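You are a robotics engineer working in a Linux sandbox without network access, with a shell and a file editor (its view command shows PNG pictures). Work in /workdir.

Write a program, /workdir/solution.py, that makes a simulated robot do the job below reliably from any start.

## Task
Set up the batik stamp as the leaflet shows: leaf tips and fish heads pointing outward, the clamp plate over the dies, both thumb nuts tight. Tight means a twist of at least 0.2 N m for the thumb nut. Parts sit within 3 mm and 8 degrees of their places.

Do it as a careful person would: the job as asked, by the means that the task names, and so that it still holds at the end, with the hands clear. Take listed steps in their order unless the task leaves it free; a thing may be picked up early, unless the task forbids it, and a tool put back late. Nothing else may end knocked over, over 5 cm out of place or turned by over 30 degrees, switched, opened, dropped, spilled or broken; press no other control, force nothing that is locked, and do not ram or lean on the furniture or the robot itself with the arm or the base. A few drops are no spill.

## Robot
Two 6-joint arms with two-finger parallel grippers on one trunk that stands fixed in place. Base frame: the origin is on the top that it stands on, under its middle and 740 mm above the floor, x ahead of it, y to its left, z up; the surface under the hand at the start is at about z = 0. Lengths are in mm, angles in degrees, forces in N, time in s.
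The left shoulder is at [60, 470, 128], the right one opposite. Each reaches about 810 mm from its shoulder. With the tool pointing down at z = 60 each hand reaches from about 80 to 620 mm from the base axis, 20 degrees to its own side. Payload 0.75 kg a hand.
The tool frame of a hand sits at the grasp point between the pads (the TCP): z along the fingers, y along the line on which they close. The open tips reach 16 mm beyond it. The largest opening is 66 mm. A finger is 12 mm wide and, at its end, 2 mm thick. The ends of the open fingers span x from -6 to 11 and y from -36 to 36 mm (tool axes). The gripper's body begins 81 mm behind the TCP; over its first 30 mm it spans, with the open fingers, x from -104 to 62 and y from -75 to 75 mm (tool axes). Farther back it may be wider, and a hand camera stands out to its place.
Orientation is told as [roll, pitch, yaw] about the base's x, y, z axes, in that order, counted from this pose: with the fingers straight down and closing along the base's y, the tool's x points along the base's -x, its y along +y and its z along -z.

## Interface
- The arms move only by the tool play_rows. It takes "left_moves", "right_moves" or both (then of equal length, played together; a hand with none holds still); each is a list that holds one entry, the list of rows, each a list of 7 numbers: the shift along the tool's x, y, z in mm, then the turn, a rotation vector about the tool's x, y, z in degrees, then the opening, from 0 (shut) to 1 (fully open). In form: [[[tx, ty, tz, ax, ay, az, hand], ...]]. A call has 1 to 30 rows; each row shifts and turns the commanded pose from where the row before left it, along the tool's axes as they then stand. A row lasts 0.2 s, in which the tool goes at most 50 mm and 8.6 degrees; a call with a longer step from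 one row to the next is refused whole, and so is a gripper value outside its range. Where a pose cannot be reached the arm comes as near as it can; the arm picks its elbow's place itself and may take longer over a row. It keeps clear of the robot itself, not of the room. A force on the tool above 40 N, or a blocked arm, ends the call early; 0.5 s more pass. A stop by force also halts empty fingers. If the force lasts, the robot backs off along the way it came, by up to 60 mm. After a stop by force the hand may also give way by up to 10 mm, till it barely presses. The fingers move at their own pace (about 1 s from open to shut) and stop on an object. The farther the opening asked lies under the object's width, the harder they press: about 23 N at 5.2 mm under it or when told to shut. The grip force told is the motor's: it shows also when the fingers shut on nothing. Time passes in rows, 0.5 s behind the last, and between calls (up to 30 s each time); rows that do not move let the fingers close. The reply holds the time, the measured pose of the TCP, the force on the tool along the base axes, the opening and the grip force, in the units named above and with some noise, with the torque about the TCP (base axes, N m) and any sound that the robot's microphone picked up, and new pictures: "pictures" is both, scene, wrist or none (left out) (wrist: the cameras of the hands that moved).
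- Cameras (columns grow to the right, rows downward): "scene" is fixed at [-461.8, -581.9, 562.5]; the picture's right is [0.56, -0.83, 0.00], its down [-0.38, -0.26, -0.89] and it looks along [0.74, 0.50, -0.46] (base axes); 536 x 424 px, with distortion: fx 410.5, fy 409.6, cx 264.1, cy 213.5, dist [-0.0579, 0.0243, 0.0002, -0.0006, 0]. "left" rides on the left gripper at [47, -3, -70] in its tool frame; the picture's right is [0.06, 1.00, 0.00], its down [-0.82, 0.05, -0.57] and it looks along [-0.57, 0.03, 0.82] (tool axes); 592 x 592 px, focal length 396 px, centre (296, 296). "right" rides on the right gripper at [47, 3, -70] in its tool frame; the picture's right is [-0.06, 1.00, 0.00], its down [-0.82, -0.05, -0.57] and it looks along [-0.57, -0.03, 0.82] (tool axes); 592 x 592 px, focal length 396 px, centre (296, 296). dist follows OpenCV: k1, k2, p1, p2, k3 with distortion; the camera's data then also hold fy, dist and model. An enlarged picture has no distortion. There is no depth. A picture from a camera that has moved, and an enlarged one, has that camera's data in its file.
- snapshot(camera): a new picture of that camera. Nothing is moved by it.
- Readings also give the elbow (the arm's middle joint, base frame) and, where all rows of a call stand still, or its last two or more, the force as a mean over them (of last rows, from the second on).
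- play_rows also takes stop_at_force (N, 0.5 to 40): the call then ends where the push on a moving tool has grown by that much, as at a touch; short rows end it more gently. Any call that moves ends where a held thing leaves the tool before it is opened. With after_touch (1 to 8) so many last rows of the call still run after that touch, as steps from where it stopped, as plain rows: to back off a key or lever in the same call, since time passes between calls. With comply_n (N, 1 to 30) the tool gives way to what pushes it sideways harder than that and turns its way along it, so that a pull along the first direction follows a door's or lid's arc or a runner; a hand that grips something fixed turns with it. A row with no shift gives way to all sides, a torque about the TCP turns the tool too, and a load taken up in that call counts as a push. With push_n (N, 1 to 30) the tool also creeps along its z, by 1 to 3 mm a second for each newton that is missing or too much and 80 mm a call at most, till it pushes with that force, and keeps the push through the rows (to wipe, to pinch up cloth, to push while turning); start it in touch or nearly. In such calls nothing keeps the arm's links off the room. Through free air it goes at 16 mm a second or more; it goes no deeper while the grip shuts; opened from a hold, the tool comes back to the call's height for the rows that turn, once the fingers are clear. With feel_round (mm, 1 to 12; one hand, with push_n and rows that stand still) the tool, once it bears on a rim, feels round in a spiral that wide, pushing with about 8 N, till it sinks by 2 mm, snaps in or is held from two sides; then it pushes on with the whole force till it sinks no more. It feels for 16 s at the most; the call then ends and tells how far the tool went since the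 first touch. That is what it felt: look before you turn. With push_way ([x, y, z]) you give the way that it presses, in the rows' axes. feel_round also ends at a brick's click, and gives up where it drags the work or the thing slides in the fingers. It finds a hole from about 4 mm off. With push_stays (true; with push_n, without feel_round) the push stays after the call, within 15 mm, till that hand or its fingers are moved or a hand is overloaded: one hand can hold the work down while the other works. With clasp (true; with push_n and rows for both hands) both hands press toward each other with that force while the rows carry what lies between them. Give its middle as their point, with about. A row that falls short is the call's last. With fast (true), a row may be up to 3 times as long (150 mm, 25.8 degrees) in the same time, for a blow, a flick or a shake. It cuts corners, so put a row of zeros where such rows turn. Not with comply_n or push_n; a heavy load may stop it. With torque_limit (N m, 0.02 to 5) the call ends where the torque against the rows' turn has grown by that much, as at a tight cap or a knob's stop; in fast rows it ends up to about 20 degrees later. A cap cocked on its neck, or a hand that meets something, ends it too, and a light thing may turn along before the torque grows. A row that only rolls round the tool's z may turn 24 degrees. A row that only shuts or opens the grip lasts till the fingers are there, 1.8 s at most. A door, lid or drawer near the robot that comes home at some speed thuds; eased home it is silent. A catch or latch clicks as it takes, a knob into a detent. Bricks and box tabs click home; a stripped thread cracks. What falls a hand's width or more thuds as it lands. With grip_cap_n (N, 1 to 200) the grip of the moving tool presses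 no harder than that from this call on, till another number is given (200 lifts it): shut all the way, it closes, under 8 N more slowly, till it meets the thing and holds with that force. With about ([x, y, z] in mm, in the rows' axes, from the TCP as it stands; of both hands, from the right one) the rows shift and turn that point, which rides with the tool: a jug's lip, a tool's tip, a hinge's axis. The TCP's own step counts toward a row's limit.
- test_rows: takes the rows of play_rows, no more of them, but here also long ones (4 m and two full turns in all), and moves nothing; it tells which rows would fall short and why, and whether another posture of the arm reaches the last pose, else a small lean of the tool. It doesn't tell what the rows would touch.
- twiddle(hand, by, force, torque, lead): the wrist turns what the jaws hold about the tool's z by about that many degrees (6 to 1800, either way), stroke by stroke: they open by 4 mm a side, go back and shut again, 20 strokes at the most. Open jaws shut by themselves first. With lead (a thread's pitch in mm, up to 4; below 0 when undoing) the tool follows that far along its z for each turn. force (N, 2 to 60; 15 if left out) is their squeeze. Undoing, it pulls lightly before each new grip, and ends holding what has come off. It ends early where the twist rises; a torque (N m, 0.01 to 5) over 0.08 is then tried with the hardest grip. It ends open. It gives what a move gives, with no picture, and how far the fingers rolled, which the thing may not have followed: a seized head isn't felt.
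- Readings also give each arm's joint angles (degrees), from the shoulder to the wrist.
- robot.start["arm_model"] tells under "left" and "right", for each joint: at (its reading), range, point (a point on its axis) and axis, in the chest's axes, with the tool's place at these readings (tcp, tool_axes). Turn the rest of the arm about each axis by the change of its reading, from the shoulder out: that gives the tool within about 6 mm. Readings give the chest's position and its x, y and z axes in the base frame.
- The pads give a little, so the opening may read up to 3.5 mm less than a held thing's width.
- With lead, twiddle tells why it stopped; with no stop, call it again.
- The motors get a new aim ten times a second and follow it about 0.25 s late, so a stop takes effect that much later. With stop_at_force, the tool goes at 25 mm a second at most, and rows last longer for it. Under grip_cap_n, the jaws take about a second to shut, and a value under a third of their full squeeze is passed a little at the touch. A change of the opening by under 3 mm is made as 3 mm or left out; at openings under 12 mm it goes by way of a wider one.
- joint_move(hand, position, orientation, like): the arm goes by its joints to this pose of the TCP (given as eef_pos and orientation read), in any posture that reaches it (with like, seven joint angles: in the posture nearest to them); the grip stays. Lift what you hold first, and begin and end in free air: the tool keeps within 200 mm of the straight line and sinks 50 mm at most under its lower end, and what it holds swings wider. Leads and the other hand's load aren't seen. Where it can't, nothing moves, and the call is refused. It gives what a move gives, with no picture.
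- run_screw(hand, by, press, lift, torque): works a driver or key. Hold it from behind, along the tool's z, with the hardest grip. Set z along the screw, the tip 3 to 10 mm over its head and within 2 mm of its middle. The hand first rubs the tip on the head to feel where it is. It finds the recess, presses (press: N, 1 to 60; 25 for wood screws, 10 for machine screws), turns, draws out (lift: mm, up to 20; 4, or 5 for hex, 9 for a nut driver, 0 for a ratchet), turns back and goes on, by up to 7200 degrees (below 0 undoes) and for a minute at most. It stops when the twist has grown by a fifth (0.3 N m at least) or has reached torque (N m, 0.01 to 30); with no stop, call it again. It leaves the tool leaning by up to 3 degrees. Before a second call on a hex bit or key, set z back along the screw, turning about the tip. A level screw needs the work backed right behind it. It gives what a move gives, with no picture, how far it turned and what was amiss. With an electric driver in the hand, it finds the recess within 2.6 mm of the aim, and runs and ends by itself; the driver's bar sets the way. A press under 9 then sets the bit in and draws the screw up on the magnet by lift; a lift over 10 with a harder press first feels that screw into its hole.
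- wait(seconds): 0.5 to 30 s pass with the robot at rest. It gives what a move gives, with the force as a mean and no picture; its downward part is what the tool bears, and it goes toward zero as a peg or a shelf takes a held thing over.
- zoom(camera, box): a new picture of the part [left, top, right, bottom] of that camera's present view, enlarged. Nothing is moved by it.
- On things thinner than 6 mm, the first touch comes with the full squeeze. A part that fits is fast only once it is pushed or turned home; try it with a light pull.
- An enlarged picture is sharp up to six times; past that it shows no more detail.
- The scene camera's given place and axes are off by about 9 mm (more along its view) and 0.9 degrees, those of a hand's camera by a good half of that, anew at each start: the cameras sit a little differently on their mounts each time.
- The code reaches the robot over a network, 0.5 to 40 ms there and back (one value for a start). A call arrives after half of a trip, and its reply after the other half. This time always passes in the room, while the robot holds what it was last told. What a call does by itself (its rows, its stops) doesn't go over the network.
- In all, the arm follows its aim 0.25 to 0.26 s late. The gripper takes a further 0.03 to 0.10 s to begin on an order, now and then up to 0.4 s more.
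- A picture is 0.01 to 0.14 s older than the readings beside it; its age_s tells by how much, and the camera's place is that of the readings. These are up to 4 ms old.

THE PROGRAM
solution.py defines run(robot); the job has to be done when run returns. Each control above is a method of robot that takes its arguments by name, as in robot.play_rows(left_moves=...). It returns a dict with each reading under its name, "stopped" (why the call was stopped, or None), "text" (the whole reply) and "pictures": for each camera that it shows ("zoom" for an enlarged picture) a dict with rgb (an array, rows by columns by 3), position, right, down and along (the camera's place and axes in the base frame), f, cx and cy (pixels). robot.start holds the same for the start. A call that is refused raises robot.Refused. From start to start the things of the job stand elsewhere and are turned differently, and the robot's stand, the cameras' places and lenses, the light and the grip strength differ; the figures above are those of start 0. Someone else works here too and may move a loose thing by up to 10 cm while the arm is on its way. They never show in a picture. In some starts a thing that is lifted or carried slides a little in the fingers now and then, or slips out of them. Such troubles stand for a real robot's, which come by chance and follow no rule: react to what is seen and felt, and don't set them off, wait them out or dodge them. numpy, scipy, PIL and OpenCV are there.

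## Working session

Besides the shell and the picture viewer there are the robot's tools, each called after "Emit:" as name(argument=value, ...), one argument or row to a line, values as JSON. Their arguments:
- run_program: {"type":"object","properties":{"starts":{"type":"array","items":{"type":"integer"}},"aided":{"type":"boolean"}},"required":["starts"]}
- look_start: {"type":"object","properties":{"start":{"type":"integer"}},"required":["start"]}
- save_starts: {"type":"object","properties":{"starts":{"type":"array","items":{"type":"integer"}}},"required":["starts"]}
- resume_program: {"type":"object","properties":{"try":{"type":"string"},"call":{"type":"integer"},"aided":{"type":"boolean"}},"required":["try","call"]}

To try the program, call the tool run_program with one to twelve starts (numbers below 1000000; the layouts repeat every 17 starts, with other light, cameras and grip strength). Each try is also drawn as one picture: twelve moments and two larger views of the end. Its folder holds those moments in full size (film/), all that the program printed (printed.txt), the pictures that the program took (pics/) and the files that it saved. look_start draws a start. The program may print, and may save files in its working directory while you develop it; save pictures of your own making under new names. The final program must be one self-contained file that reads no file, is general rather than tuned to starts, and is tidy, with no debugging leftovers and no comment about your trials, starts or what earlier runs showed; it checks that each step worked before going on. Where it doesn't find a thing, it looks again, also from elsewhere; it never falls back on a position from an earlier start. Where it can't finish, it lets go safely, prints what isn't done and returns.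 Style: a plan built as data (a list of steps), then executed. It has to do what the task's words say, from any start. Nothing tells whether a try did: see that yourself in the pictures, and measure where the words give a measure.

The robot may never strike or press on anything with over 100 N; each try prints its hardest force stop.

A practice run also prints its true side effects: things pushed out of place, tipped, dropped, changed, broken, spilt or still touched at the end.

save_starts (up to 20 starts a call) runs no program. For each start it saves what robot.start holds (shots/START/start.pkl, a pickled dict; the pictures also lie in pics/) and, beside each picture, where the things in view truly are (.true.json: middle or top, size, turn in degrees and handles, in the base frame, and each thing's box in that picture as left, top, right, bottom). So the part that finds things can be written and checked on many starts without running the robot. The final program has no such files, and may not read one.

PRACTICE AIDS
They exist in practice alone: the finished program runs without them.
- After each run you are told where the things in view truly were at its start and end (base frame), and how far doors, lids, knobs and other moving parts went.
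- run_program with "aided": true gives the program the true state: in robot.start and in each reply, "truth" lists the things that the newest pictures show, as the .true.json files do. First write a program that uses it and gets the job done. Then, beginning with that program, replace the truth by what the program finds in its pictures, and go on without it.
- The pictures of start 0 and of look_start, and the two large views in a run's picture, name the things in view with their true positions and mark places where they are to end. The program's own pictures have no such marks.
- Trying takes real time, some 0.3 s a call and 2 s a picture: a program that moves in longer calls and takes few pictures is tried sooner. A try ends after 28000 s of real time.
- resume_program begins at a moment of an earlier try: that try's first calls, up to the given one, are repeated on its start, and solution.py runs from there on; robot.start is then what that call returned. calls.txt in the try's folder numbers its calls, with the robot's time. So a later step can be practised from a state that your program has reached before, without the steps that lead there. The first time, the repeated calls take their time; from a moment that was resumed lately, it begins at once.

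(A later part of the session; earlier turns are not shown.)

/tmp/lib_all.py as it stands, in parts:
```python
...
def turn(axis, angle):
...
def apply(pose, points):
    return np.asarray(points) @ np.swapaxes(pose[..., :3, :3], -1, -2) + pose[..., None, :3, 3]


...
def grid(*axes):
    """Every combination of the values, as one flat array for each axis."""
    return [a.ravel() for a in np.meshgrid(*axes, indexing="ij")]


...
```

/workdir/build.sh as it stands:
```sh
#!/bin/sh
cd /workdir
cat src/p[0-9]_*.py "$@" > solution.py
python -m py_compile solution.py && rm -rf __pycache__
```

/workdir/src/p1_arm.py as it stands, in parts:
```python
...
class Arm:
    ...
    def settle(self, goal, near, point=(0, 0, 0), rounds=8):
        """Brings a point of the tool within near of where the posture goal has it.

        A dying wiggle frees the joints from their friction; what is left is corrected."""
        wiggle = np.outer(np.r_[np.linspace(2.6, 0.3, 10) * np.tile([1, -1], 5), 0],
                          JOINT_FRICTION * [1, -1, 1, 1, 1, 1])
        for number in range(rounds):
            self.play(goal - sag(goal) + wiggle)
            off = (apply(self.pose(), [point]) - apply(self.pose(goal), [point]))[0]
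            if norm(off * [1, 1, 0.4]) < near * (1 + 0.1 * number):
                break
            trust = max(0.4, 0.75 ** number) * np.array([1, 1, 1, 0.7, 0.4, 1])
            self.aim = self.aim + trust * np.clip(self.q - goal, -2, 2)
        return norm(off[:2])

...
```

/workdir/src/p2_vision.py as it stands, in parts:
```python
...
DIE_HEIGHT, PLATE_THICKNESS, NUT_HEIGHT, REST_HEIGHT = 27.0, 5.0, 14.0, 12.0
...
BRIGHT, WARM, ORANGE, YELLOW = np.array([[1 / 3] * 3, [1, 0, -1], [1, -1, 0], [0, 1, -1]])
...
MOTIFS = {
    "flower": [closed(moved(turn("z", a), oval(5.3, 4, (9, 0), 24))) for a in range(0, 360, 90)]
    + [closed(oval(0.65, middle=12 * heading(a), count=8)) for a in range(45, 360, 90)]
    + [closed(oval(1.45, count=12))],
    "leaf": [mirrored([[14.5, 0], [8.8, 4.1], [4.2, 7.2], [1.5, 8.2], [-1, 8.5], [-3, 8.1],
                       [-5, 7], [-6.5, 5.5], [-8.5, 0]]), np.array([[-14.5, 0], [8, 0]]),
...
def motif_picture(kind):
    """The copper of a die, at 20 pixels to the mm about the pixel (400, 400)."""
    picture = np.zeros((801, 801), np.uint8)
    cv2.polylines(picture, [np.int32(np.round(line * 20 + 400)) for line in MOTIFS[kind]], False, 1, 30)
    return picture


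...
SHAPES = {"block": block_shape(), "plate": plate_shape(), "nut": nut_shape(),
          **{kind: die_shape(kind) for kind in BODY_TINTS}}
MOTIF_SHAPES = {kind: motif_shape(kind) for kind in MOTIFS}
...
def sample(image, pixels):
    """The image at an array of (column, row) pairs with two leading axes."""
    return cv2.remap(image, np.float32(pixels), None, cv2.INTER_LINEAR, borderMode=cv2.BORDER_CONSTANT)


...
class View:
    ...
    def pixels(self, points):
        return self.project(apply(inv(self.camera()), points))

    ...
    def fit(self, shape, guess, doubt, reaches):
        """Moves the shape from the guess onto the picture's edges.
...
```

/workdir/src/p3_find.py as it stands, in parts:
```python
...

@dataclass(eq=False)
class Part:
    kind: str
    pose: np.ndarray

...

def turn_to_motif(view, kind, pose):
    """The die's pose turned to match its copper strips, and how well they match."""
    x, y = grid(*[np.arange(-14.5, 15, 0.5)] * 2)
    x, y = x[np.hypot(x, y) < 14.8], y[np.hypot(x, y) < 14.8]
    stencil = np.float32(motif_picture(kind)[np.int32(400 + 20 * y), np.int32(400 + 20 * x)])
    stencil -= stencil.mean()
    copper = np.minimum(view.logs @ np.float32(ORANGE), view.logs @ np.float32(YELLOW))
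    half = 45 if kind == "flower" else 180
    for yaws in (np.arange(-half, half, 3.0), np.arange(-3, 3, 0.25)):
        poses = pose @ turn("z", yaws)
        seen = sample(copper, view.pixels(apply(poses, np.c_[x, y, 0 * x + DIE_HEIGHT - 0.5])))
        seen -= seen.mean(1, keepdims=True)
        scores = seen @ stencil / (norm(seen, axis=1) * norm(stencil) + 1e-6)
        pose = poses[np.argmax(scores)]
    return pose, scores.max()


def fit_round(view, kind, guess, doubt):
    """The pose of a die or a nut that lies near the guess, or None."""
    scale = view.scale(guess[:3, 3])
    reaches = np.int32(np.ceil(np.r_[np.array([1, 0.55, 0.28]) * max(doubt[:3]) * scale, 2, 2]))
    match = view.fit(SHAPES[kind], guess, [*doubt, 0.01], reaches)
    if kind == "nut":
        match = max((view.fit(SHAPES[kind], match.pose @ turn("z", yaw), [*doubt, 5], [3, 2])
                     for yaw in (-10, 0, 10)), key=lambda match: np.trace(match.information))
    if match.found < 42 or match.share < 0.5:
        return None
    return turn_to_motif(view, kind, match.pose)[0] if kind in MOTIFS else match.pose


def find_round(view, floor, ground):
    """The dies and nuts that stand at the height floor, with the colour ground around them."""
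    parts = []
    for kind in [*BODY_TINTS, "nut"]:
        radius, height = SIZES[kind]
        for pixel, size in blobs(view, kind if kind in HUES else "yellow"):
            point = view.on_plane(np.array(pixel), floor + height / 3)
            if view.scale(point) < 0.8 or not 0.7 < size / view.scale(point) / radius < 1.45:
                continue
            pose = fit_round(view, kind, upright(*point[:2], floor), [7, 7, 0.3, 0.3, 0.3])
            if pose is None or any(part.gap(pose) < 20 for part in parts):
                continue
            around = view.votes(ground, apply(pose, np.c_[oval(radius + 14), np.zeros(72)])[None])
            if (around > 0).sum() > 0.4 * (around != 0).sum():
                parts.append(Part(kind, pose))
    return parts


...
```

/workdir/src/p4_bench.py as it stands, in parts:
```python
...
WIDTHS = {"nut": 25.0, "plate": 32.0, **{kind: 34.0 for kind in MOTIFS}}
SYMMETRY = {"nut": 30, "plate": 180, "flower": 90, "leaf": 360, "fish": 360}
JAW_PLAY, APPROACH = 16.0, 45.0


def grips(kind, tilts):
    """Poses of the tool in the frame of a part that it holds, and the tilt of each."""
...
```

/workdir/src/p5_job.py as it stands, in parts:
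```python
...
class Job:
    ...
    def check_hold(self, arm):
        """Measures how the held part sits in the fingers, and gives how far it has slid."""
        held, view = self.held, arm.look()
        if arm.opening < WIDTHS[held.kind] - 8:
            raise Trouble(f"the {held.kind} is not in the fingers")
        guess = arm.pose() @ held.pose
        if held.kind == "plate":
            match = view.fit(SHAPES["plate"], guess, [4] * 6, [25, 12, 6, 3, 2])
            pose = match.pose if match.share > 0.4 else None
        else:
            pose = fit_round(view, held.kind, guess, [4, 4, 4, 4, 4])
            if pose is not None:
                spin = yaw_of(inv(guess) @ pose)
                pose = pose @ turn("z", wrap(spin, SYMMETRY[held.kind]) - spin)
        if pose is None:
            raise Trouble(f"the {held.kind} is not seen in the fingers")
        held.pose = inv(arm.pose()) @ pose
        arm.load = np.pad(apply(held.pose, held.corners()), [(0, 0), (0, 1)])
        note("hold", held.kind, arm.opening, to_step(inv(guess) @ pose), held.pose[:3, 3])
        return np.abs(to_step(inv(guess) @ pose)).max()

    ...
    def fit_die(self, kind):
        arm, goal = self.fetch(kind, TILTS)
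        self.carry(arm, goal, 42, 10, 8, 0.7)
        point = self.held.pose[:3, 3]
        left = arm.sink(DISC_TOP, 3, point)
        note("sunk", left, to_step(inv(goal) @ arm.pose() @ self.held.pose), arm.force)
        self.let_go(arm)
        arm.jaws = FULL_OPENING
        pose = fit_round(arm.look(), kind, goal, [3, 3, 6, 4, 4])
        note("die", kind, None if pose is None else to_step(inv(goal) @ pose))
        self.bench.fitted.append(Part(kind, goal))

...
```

View /tmp/m.png

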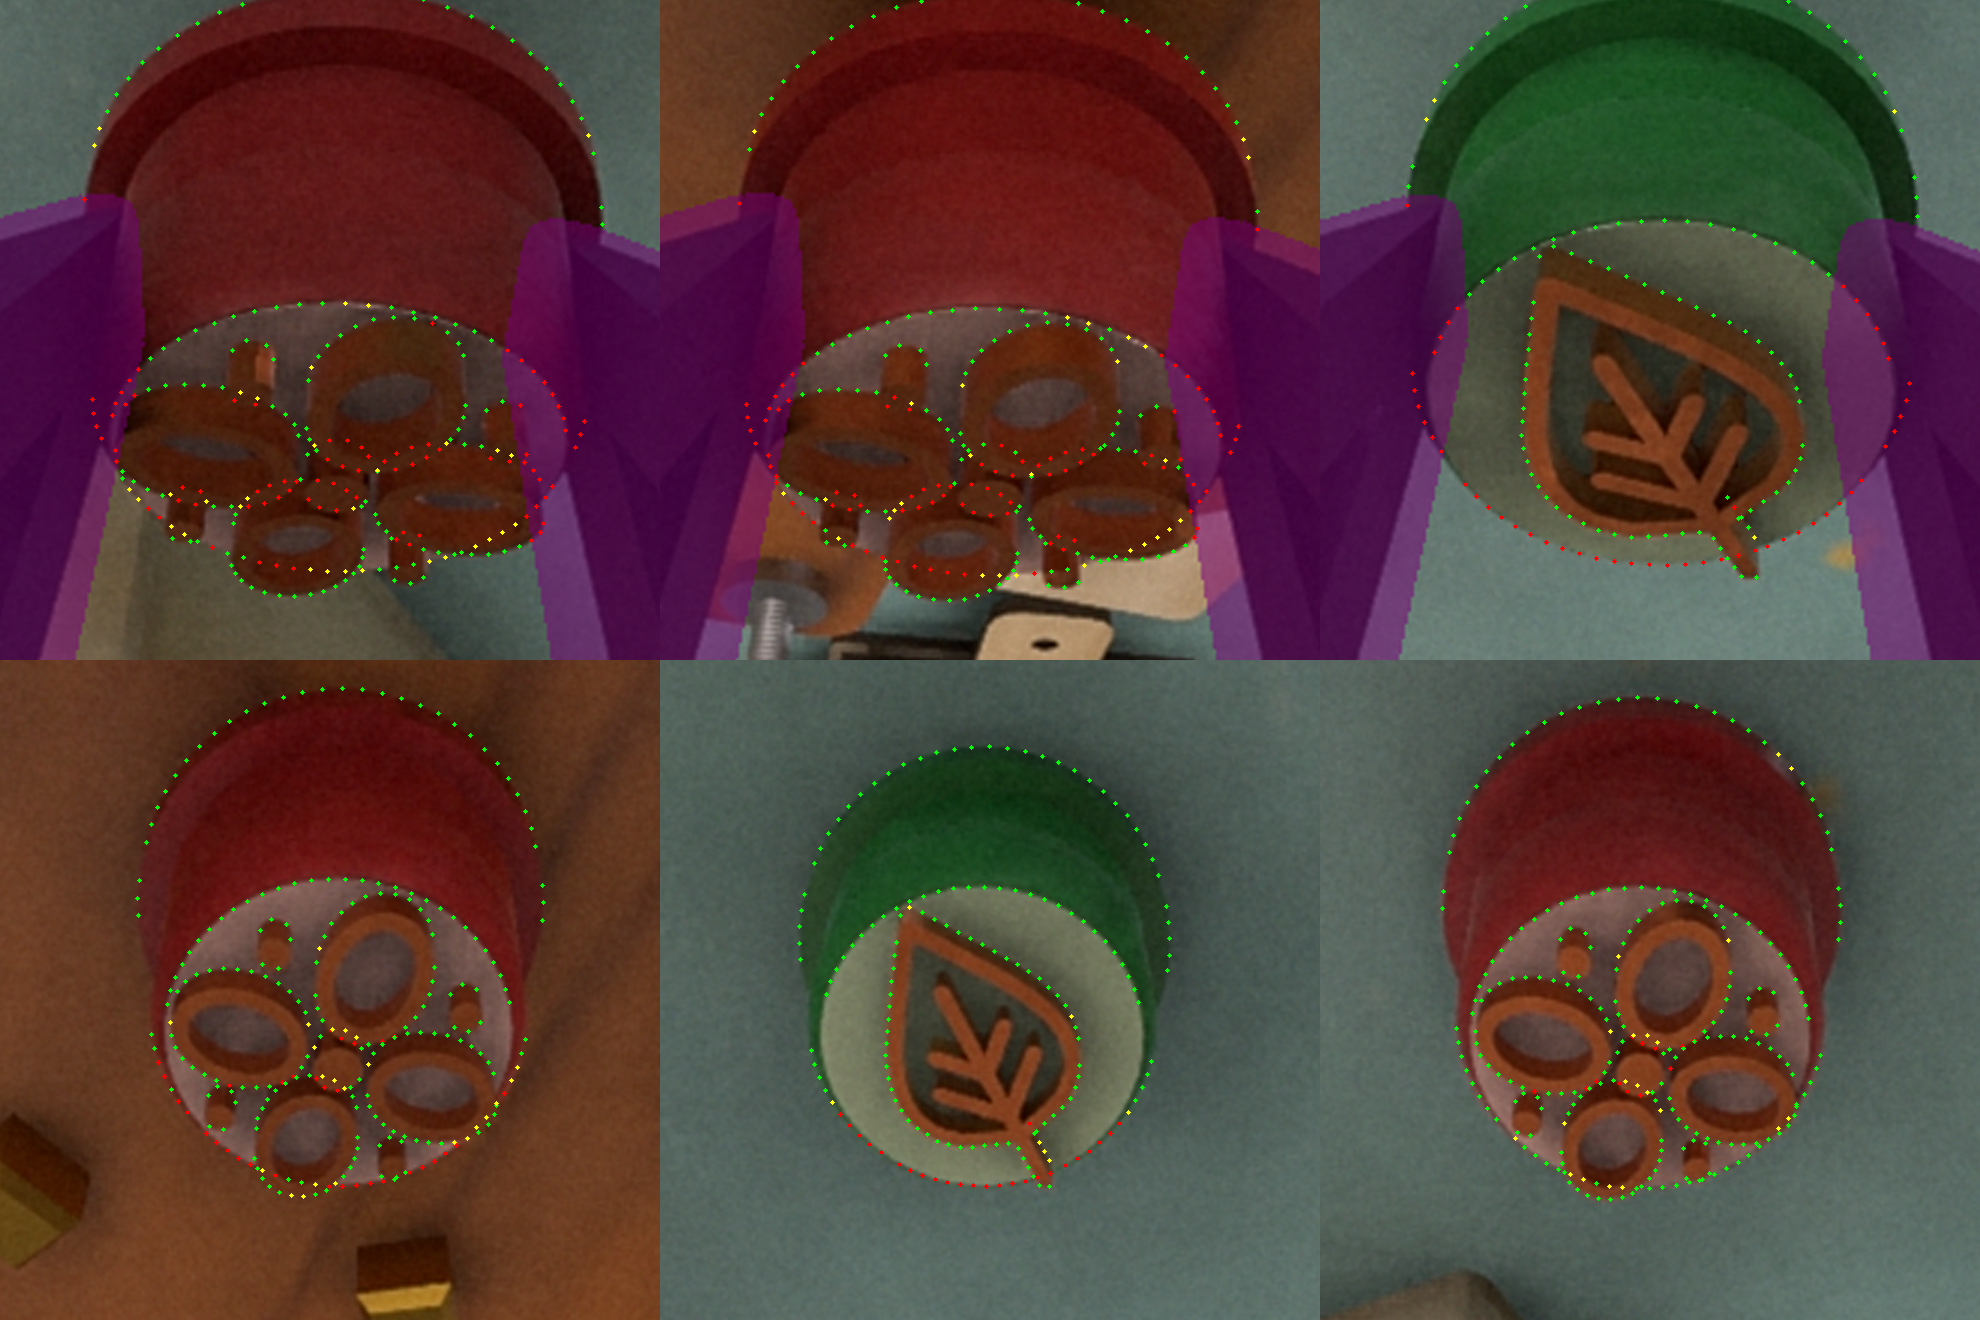

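```bash
cd /workdir && python - <<'EOF'
s=open('src/p3_find.py').read()
a=s.index('def turn_to_motif');b=s.index('def find_round')
s=s[:a]+'''def turn_to_motif(view, kind, pose):
    """The die's pose, turned so that its copper strips lie over those in the picture."""
    x, y = grid(*[np.arange(-14.5, 15, 0.5)] * 2)
    x, y = x[np.hypot(x, y) < 14.8], y[np.hypot(x, y) < 14.8]
    stencil = np.float32(motif_picture(kind)[np.int32(400 + 20 * y), np.int32(400 + 20 * x)])
    copper = np.minimum(view.logs @ np.float32(ORANGE), view.logs @ np.float32(YELLOW))
    poses = pose @ turn("z", np.arange(-SYMMETRY[kind] / 2, SYMMETRY[kind] / 2, 2))
    seen = sample(copper, view.pixels(apply(poses, np.c_[x, y, 0 * x + DIE_HEIGHT - 0.5])))
    return poses[np.argmax(seen @ (stencil - stencil.mean()) / (seen.std(1) + 1e-6))]


def fit_round(view, kind, guess, doubt):
    """The pose of a die or a nut that lies near the guess, or None.

    doubt is how far the guess may be off: sideways, in height and in lean."""
    aside, up, lean = doubt
    shape, scale = SHAPES[kind], view.scale(guess[:3, 3])
    reaches = np.int32(np.ceil(np.r_[np.array([1, 0.55, 0.28]) * max(aside, up) * scale, 2, 2]))
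    match = view.fit(shape, guess, [aside, aside, up / 4, lean / 4, lean / 4, 0.01], reaches)
    doubt = [aside, aside, up, lean, lean, 5]
    if kind == "nut":
        match = max((view.fit(shape, match.pose @ turn("z", yaw), doubt, reaches[2:])
                     for yaw in (-10, 0, 10)), key=lambda match: np.trace(match.information))
    elif kind in MOTIFS and match.found > 20:
        pose = turn_to_motif(view, kind, match.pose)
        match = view.fit(shape + MOTIF_SHAPES[kind], pose, doubt, reaches[1:])
    return match.pose if match.found > 42 and match.share > 0.45 else None


'''+s[b:]
s=s.replace('[7, 7, 0.3, 0.3, 0.3]','(7, 0.3, 0.3)')
s=s.replace('''

@dataclass(eq=False)
class Part:''','''SYMMETRY = {"nut": 30, "plate": 180, "flower": 90, "leaf": 360, "fish": 360}


@dataclass(eq=False)
class Part:''')
open('src/p3_find.py','w').write(s)
s=open('src/p4_bench.py').read()
s=s.replace('SYMMETRY = {"nut": 30, "plate": 180, "flower": 90, "leaf": 360, "fish": 360}\n','')
open('src/p4_bench.py','w').write(s)
s=open('src/p5_job.py').read()
s=s.replace('[4, 4, 4, 4, 4]','(4, 4, 4)').replace('[3, 3, 6, 4, 4]','(3, 4, 4)').replace('42, 10, 8, 0.7','42, 10, 8, 1.0').replace('< 1.0:\n                break','< 1.5:\n                break')
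open('src/p5_job.py','w').write(s)
s=open('src/p1_arm.py').read()
s=s.replace('''            off = (apply(self.pose(), [point]) - apply(self.pose(goal), [point]))[0]
            if norm(off * [1, 1, 0.4]) < near * (1 + 0.1 * number):
                break
            trust = max(0.4, 0.75 ** number) * np.array([1, 1, 1, 0.7, 0.4, 1])
''','''            level = np.r_[self.q[0], goal[1], self.q[2:]]
            here, there, wanted = apply(self.pose(np.array([self.q, level, goal])), [point])[:, 0]
            off = there - wanted
            if norm(off[:2]) < near * (1 + 0.1 * number) and abs(here[2] - wanted[2]) < 5:
                break
            trust = max(0.4, 0.8 * 0.75 ** number) * np.array([1, 1, 1, 0.7, 0.4, 1])
''')
open('src/p1_arm.py','w').write(s)
EOF
./build.sh src/tail_dev.py
```

```text
(no output)
```

Emit:
run_program(
  starts=[21],
  aided=true,
)

```text
start 21: the program ran to its end; ended at 561 s after 268 calls; force stops 0; side effects: batik stamp nut is still touched; picture: runs/016_start21/film.png
truly, at the start (base frame, mm): flower die middle [399.0, 55.0, 14.0], turned -43.0 degrees; leaf die middle [364.0, 169.0, 14.0], turned 39.0 degrees; fish die middle [452.0, -42.0, 14.0], turned -37.0 degrees; leaf die middle [114.0, -185.0, 14.0], turned 141.0 degrees; fish die middle [531.0, 237.0, 14.0], turned 149.0 degrees; fish die middle [96.0, 240.0, 14.0], turned -179.0 degrees; clamp plate middle [377.0, -396.0, 15.0], turned -80.0 degrees; thumb nut middle [50.0, -220.0, 7.0], turned -6.0 degrees; thumb nut middle [228.0, -278.0, 7.0], turned -55.0 degrees; stamp block middle [275.0, -100.0, 45.0], turned -90.0 degrees; star die middle [300.0, 236.0, 14.0], turned -80.0 degrees; star die middle [302.0, 94.0, 14.0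], turned -50.0 degrees; leaflet middle [625.0, -115.0, 133.0], turned -95.0 degrees; plate rest middle [377.0, -396.0, 6.0], turned -80.0 degrees
truly, at the end (base frame, mm): flower die middle [275.0, -100.0, 80.0], turned 1.0 degrees; leaf die middle [327.0, -100.0, 80.0], turned -90.0 degrees; fish die middle [301.0, -145.0, 80.0], turned -150.0 degrees; leaf die middle [249.0, -145.0, 80.0], turned 151.0 degrees; fish die middle [223.0, -101.0, 80.0], turned 90.0 degrees; leaf die middle [249.0, -56.0, 80.0], turned 30.0 degrees; fish die middle [301.0, -55.0, 80.0], turned -29.0 degrees; clamp plate middle [275.0, -100.0, 73.0], turned -89.0 degrees; thumb nut middle [272.0, -1.0, 126.0], turned 1.0 degrees; thumb nut middle [284.0, -190.0, 84.0], turned -118.0 degrees; stamp block middle [275.0, -100.0, 45.0], turned -90.0 degrees; star die middle [302.0, 94.0, 14.0], turned -50.0 degrees; star die middle [300.0, 236.0, 14.0], turned -80.0 degrees; leaflet middle [625.0, -115.0, 133.0], turned -95.0 degrees; plate rest middle [377.0, -396.0, 6.0], turned -80.0 degrees
Traceback (most recent call last):
  File "solution.py", line 1214, in run
    _run(Spy(robot))
    ~~~~^^^^^^^^^^^^
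  File "solution.py", line 1183, in run
    step(job, *arguments)
    ~~~~^^^^^^^^^^^^^^^^^
  File "solution.py", line 1149, in fit_nut
    self.carry(arm, goal, 40, 10, 8, 0.5)
    ~~~~~~~~~~^^^^^^^^^^^^^^^^^^^^^^^^^^^
  File "solution.py", line 1096, in carry
    self.check_hold(arm)
    ~~~~~~~~~~~~~~~^^^^^
  File "solution.py", line 1086, in check_hold
    raise Trouble(f"the {held.kind} is not seen in the fingers")
<run_path>.Trouble: the nut is not seen in the fingers

calls 269 cpu 21
```

```bash
cd /workdir; cat runs/016_start21/notes.txt | cut -c1-600
```

```text
0 STEP get the bearings
61 STEP flower die
70 hold flower 32.70 [ 0.71  0.14 -0.27 -0.12 -0.11  0.15] [ 5.94  0.97 23.28]
72 hold flower 32.70 [-0.33 -0.6   0.27 -0.05  0.05 -0.13] [ 5.37  0.49 23.19]
75 hover 0.76
76 hold flower 32.70 [ 0.08  0.08 -0.21  0.17 -0.02  0.13] [ 5.5   0.59 23.37]
78 sunk 0.78 [-0.43  0.89  0.78  0.99  0.35  0.13] [-2.5  8.2  0.9]
81 die flower [-0.38  0.62  0.3  -0.19 -0.07  0.25]
81 STEP leaf die
89 hold leaf 32.70 [-0.91 -1.55  0.03  0.11  0.07 -0.14] [ 5.42  0.98 23.32]
91 hold leaf 32.70 [-0.56  0.76 -0.58  0.06 -0.14 -0.05] [ 4.67  0.6  24.05]
93 hover 0.97
94 hold leaf 32.70 [ 0.01  0.08  0.36 -0.07 -0.07 -0.12] [ 4.57  0.53 23.7 ]
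96 sunk 2.03 [ 0.88  0.31  2.03 -0.03 -0.71 -0.22] [-3.   4.3  1.1]
99 die leaf [ 0.55  0.43 -0.11  0.04  0.2  -0.5 ]
99 STEP leaf die
109 hold leaf 32.70 [-0.67 -0.21 -0.6  -0.13 -0.22  0.16] [-3.5   0.68 21.81]
111 hold leaf 32.70 [ 1.46 -0.37  0.56  0.25  0.37 -0.04] [-1.94  0.26 21.78]
116 hover 1.15
117 hold leaf 32.70 [-0.26 -0.33  0.07 -0.08 -0.15 -0.06] [-1.98  0.68 21.69]
119 sunk 9.79 [ 0.02 -1.05  9.79  0.15 -0.42  0.1 ] [ 0.8 -1.6 10.2]
122 die leaf [ 0.2  -0.73  0.45  0.04  0.15 -0.72]
122 STEP leaf die
132 hold leaf 32.70 [-1.61 -2.1   0.04  0.03  0.31 -0.44] [ 1.14  1.36 23.3 ]
134 hold leaf 32.70 [-0.01  0.28 -0.24 -0.09  0.02 -0.11] [ 0.99  1.13 23.54]
137 hover 0.91
138 hold leaf 32.70 [ 0.06  0.03  0.12  0.11 -0.09 -0.08] [ 1.02  1.08 23.42]
143 sunk 0.71 [ 0.22  0.09  0.71  0.15 -1.43 -0.12] [-2.8 -5.8  4.7]
146 die leaf [ 0.15 -0.04  0.16  0.07  0.2  -0.38]
146 STEP fish die
155 hold fish 32.70 [ 0.38  0.36 -0.26 -0.08  0.03 -0.12] [-2.51  0.77 23.89]
157 hold fish 32.70 [-0.85 -1.58 -0.15 -0.   -0.04 -0.04] [-1.75 -0.81 24.33]
159 hover 0.95
160 hold fish 32.70 [ 0.09  0.23  0.11 -0.07  0.02  0.06] [-1.8  -0.58 24.19]
162 sunk 3.58 [ 0.05  0.28  3.58  0.06 -0.31  0.19] [-3.5  5.5 -0.8]
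165 die fish [0.03 0.02 0.68 0.01 0.07 0.1 ]
165 STEP fish die
175 hold fish 32.70 [ 0.2   0.27 -0.86  0.03  0.1   0.06] [-1.19  1.03 22.78]
177 hold fish 32.70 [-1.09  0.04  0.24 -0.07 -0.06 -0.03] [-0.21  0.52 22.88]
181 hover 0.91
182 hold fish 32.70 [ 0.18 -0.32 -0.04 -0.08  0.05 -0.  ] [-0.52  0.33 22.82]
184 sunk 0.65 [ 0.47 -1.29  0.65 -0.85 -0.06 -0.3 ] [-3.2 14.6 -0.4]
187 die fish [ 0.48 -0.62  0.95 -0.18  0.03 -0.43]
187 STEP fish die
197 hold fish 32.70 [-0.26  0.43 -0.6   0.29  0.11 -1.57] [ 1.4  -0.41 21.35]
200 hold fish 32.70 [-1.08 -1.24  0.49  0.08  0.22 -0.08] [-0.13 -0.35 20.58]
202 hover 0.88
203 hold fish 32.70 [ 0.36  0.48  0.25 -0.01 -0.21 -0.13] [ 0.49 -0.42 20.44]
205 sunk 11.02 [ 0.75  1.96 11.02  0.09 -0.57  0.09] [-4.1 -7.9 16.2]
208 die fish None
208 STEP clamp plate
219 hold plate 30.80 [-0.87 -0.24 -0.04 -0.26 -0.11 -0.82] [-94.6   -0.78  11.69]
221 hold plate 30.80 [-0.17 -0.19  0.21 -0.13  0.15  0.14] [-94.42  -0.6   11.48]
226 hover 0.85
227 hold plate 30.80 [-0.08  0.19 -0.52  0.1   0.02 -0.05] [-94.61  -0.52  12.  ]
229 sunk 1.75 [ 0.02  1.1   1.75 -1.28  1.54 -0.17] [-2.4 -2.1 14.9]
232 plate [ 1.16 -0.22  1.2   5.77 -4.64 -0.97] 0.15
232 STEP thumb nut
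241 hold nut 24.30 [ 2.38  0.95 -2.88  0.04 -2.21 -3.12] [-2.82  0.65 21.99]
243 hold nut 24.30 [-0.51  0.02  0.32  0.03  0.78  2.86] [-2.32  0.83 21.69]
248 hover 0.56
249 hold nut 24.30 [ 0.13 -0.16  0.06  0.41 -1.17 -0.52] [-2.4   0.64 21.63]
251 sunk -0.59 [-0.19 -0.57  7.41 -0.03 -0.89 -0.7 ] [-0.8 -3.5  2.8]
252 STOP twiddle the grip shut on nothing
252 twiddle the grip shut on nothing clock: 532.3
left_eef_pos: [282.5, 415.0, 291.9]
left_orientation: [-1.7, -1.3, -1.5]
left_ft_force: [-0.3, -0.1, 0.1]
left_mean force: [0.16, 0.02, 0.01]
left_ft_torque: [-0.01, -0.01, -0.02]
left_opening: 65.6
left_gripper_force: 0.0
left_joint angles: [12.6, -24.3, 0.0, 101.6, 1.5, 101.1, 11.4]
left_elbow: [-6.9, 485.0, 426.0]
right_eef_pos: [273.8, -192.2, 91.1]
right_orientation: [0.4, -1.5,  [  -4.31    2.81   -4.19   -6.78   -0.79 -138.78]
256 nut None
256 STEP thumb nut
266 hold nut 24.30 [ 2.34  0.31 -2.35 -0.87 -1.89 -0.19] [-2.    0.67 21.36]
268 Traceback (most recent call last):
  File "solution.py", line 1214, in run
    _run(Spy(robot))
    ~~~~^^^^^^^^^^^^
  File "solution.py", line 1183, in run
    step(job, *arguments)
    ~~~~^^^^^^^^^^^^^^^^^
  File "solution.py", line 1149, in fit_nut
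    self.carry(arm, goal, 40, 10, 8, 0.5)
    ~~~~~~~~~~^^^^^^^^^^^^^^^^^^^^^^^^^^^
  File "solution.py", line 1096, in carry
    self.check_hold(arm)
    ~~~~~~~~~~~~~~~^^^^^
  File "solution.py", line 1086, in check_hold
    raise Trouble(f"the {held.kind} is not seen in the fingers")
<run_path>.Trouble: the nut is not seen in the fingers
```

```bash
cd /workdir; ls; wc -l src/*.py; cat src/p0_head.py src/p1_arm.py
```

```text
build.sh
dev
mont.py
pics
runs
shots
solution.py
src
start0
   87 src/p0_head.py
  177 src/p1_arm.py
  280 src/p2_vision.py
  137 src/p3_find.py
  198 src/p4_bench.py
  304 src/p5_job.py
   35 src/t_ctrl.py
   24 src/t_survey.py
   39 src/tail_dev.py
   27 src/tail_log.py
 1308 total
"""Sets up the batik stamp: seven dies on their pegs, the clamp plate, two thumb nuts.

Lengths are in mm and angles in degrees. A pose is a 4 x 4 matrix in the base frame; the
pose of a part has its origin in the middle of its underside.
"""
from dataclasses import dataclass
from functools import cached_property
from itertools import product

import cv2
import numpy as np
from numpy.linalg import inv, norm
from scipy.optimize import least_squares
from scipy.spatial.transform import Rotation


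class Trouble(Exception):
    """A step did not go as it should."""


# ---------------------------------------------------------------- geometry

def wrap(angle, period=360):
    return (angle + period / 2) % period - period / 2


def heading(angle):
    """Unit vectors in the plane."""
    return np.stack([np.cos(np.radians(angle)), np.sin(np.radians(angle))], -1)


def bearing(vector):
    return np.degrees(np.arctan2(vector[..., 1], vector[..., 0]))


def shift(x=0.0, y=0.0, z=0.0):
    offset = np.stack(np.broadcast_arrays(x, y, z), -1)
    pose = np.tile(np.eye(4), offset.shape[:-1] + (1, 1))
    pose[..., :3, 3] = offset
    return pose


def turn(axis, angle):
    i, j = {"x": (1, 2), "y": (2, 0), "z": (0, 1)}[axis]
    angle = np.radians(angle)
    pose = np.tile(np.eye(4), np.shape(angle) + (1, 1))
    pose[..., i, i] = pose[..., j, j] = np.cos(angle)
    pose[..., j, i] = np.sin(angle)
    pose[..., i, j] = -np.sin(angle)
    return pose


def upright(x, y, z=0.0, yaw=0.0):
    return shift(x, y, z) @ turn("z", yaw)


def to_pose(step):
    """The pose that a shift and a rotation vector stand for."""
    step = np.asarray(step, float)
    pose = shift(step[..., 0], step[..., 1], step[..., 2])
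    pose[..., :3, :3] = Rotation.from_rotvec(step[..., 3:], degrees=True).as_matrix()
    return pose


def to_step(pose):
    spin = Rotation.from_matrix(pose[..., :3, :3]).as_rotvec(degrees=True)
    return np.concatenate([pose[..., :3, 3], spin], -1)


def apply(pose, points):
    return np.asarray(points) @ np.swapaxes(pose[..., :3, :3], -1, -2) + pose[..., None, :3, 3]


def yaw_of(pose):
    return bearing(pose[..., :2, 0])


def lean_of(pose):
    return np.degrees(np.arccos(np.clip(pose[..., 2, 2], -1, 1)))


def grid(*axes):
    """Every combination of the values, as one flat array for each axis."""
    return [a.ravel() for a in np.meshgrid(*axes, indexing="ij")]


FINGERS_DOWN = turn("y", 180)


# ---------------------------------------------------------------- the arms

JOINT_LOW = np.array([-170, -85, 14, -165, 12, -170])
JOINT_HIGH = np.array([170, 78, 160, 165, 122, 170])
JOINT_FRICTION = np.array([0.25, 0.45, 0.45, 0.2, 0.2, 0.45])
FULL_OPENING = 66.0
ROW_SHIFT, ROW_TURN = 35.0, 8.0

# Expected size of an arm's errors: joint zeros, camera mount, seat on the table.
ERROR_SIZE = np.array([1.5, 0.7, 0.7, 2.5, 2.5, 2.5] + [4.0] * 3 + [0.4] * 3 + [2.0] * 3 + [0.25] * 3)


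def sag(q):
    """How far the soft joints rest from their aim under the arm's weight."""
    slopes = np.sin(np.radians(np.cumsum(q[..., [1, 2, 4]], -1)))
    return slopes @ np.array([[0, 0.83, 0, 0, 0, 0], [0, 0.57, 0.8, 0, 0, 0], [0, 0.13, 0.2, 0, 0, 0]])


class Arm:
    """One arm. Postures q are joint angles as read; pose(q) is where the tool truly is."""

    def __init__(self, robot, side):
        self.robot, self.side = robot, side
        start = robot.start
        model = start["arm_model"][side]
        chest = shift(*start["chest position"])
        chest[:3, :3] = np.transpose(start["chest axes"])
        points = apply(chest, [model["point"][i] for i in (1, 3, 5)] + [model["tcp"]])
        self.shoulder = points[0]
        self.links = norm(np.diff(points, axis=0), axis=1)
        self.errors = np.zeros(len(ERROR_SIZE))
        self.take_reading(start)
        self.lens = inv(self.chain(self.q)[-1]) @ camera_pose(start["pictures"][side])
        self.aim = self.q - sag(self.q)
        self.jaws = FULL_OPENING
        self.load = np.zeros((0, 4))

    def chain(self, q):
        """Frames of elbow, wrist and tool."""
        upper, fore, hand = self.links
        waist = shift(*self.shoulder) @ turn("z", q[..., 0])
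        elbow = waist @ turn("y", q[..., 1]) @ shift(z=upper)
        wrist = elbow @ turn("y", q[..., 2]) @ shift(z=fore)
        tool = wrist @ turn("z", q[..., 3]) @ turn("y", q[..., 4]) @ turn("z", q[..., 5])
        return elbow, wrist, tool @ shift(z=hand)

    def unchain(self, tool):
        upper, fore, hand = self.links
        to_wrist = tool[..., :3, 3] - hand * tool[..., :3, 2] - self.shoulder
        cosine = (norm(to_wrist, axis=-1) ** 2 - upper ** 2 - fore ** 2) / (2 * upper * fore)
        bend = np.arccos(np.clip(cosine, -1, 1))
        lift = (np.arctan2(norm(to_wrist[..., :2], axis=-1), to_wrist[..., 2])
                - np.arctan2(fore * np.sin(bend), upper + fore * np.cos(bend)))
        waist, lift, bend = bearing(to_wrist), np.degrees(lift), np.degrees(bend)
        rest = turn("y", -lift - bend) @ turn("z", -waist) @ tool
        roll = np.degrees(np.arctan2(rest[..., 2, 1], -rest[..., 2, 0]))
        return np.stack([waist, lift, bend, bearing(rest[..., :2, 2]), lean_of(rest), roll], -1)

    def seat(self):
        return shift(*self.shoulder) @ to_pose(self.errors[12:]) @ shift(*-self.shoulder)

    def pose(self, q=None):
        q = self.q if q is None else q
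        return self.seat() @ self.chain(q + self.errors[:6])[-1]

    def mount(self):
        return self.lens @ to_pose(self.errors[6:12])

    def solve(self, pose):
        return self.unchain(inv(self.seat()) @ pose) - self.errors[:6]

    def take_reading(self, reply):
        self.reply = reply
        roll, pitch, yaw = reply[self.side + "_orientation"]
        self.q = self.unchain(upright(*reply[self.side + "_eef_pos"], yaw)
                              @ turn("y", pitch) @ turn("x", roll) @ FINGERS_DOWN)
        self.opening = reply[self.side + "_opening"]
        self.force = np.array(reply[self.side + "_ft_force"])

    def call(self, control, **arguments):
        try:
            reply = getattr(self.robot, control)(**arguments)
        except self.robot.Refused as refusal:
            raise Trouble(f"{control} was refused: {refusal}") from refusal
        self.take_reading(reply)
        return reply

    def play(self, aims, **options):
        """Sends the joints' aim through these postures, one to a row."""
        for first in range(0, len(aims), 30):
            part = np.vstack([self.aim, aims[first:first + 30]])
            poses = self.chain(part)[-1]
            rows = [[*map(float, step), self.jaws / FULL_OPENING]
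                    for step in to_step(inv(poses[:-1]) @ poses[1:])]
            reply = self.call("play_rows", **{self.side + "_moves": [rows]}, **options)
            self.aim = part[-1]
            if reply["stopped"] or "out of reach" in reply["text"]:
                self.aim = self.q - sag(self.q)
                raise Trouble(f"the {self.side} arm stopped short: {reply['stopped']}")

    def follow(self, path, pace=1.0):
        """Runs along a finely divided path of postures, leading each joint by its friction."""
        path = np.asarray(path)
        way = np.clip(path[-1] - path[-min(6, len(path))], -1, 1)
        lead = np.linspace(self.aim - path[0] + sag(path[0]), way * JOINT_FRICTION, len(path))
        aims = path - sag(path) + lead
        poses = self.chain(aims)[-1]
        steps = to_step(inv(poses[:-1]) @ poses[1:])
        effort = np.maximum(norm(steps[:, :3], axis=1) / (ROW_SHIFT * pace),
                            norm(steps[:, 3:], axis=1) / ROW_TURN)
        along = np.r_[0, np.cumsum(effort + 1e-6)]
        sizes = np.r_[0.5, np.ones(int(along[-1])), 0.6, 0.2]
        marks = np.cumsum(sizes) / sizes.sum() * along[-1]
        self.play(np.stack([np.interp(marks, along, joint) for joint in aims.T], -1))
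        self.aim = self.aim + 0.3 * np.clip(self.q - path[-1], -1.5, 1.5)

    def glide(self, pose, pace=0.4):
        """Moves the tool in a straight line."""
        here = self.pose()
        path = self.solve(here @ to_pose(np.linspace(0, to_step(inv(here) @ pose), 12)))
        self.follow(np.clip(path, JOINT_LOW - 3, JOINT_HIGH + 3), pace)

    def settle(self, goal, near, point=(0, 0, 0), rounds=8):
        """Brings a point of the tool within near of where the posture goal has it.

        A dying wiggle frees the joints from their friction; what is left is corrected."""
        wiggle = np.outer(np.r_[np.linspace(2.6, 0.3, 10) * np.tile([1, -1], 5), 0],
                          JOINT_FRICTION * [1, -1, 1, 1, 1, 1])
        for number in range(rounds):
            self.play(goal - sag(goal) + wiggle)
            level = np.r_[self.q[0], goal[1], self.q[2:]]
            here, there, wanted = apply(self.pose(np.array([self.q, level, goal])), [point])[:, 0]
            off = there - wanted
            if norm(off[:2]) < near * (1 + 0.1 * number) and abs(here[2] - wanted[2]) < 5:
                break
            trust = max(0.4, 0.8 * 0.75 ** number) * np.array([1, 1, 1, 0.7, 0.4, 1])
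            self.aim = self.aim + trust * np.clip(self.q - goal, -2, 2)
        return norm(off[:2])

    def lever(self, q):
        """How far the tool sinks for a degree of the shoulder."""
        return np.radians(norm((self.pose(q)[:3, 3] - self.shoulder)[:2]))

    def hover(self, pose, height, near, point=(0, 0, 0)):
        """Comes to rest where the shoulder alone, sinking by height, leads to the pose."""
        goal = self.solve(pose)
        goal[1] -= height / self.lever(goal)
        if norm((self.pose() - self.pose(goal))[:3, 3]) > 10:
            self.glide(shift(z=4) @ self.pose(goal))
        return self.settle(goal, near, point)

    def sink(self, height, press=3.0, point=(0, 0, 0)):
        """Lowers a point of the tool to a height, and gives how far it stays above it.

        Only the shoulder moves, so the point keeps its line. Its aim goes at most press deeper."""
        def left():
            return apply(self.pose(), [point])[0, 2] - height

        shoulder, lever, lead = np.eye(6)[1], self.lever(self.q), 0.7 * JOINT_FRICTION[1]
        allowed = (left() + press) / lever + JOINT_FRICTION[1]
        for _ in range(5):
            step = min(left() / lever + lead, allowed)
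            if left() < 0.6 or step < 0.02:
                break
            self.play(np.linspace(self.aim, self.aim + step * shoulder, 2 + int(step * lever / 3))[1:])
            allowed, lead = allowed - step, 0
        return left()

    def set_jaws(self, opening, **options):
        self.jaws = opening
        self.play([self.aim], **options)

    def look(self):
        self.play([self.aim], pictures="wrist")
        return View(self)
```

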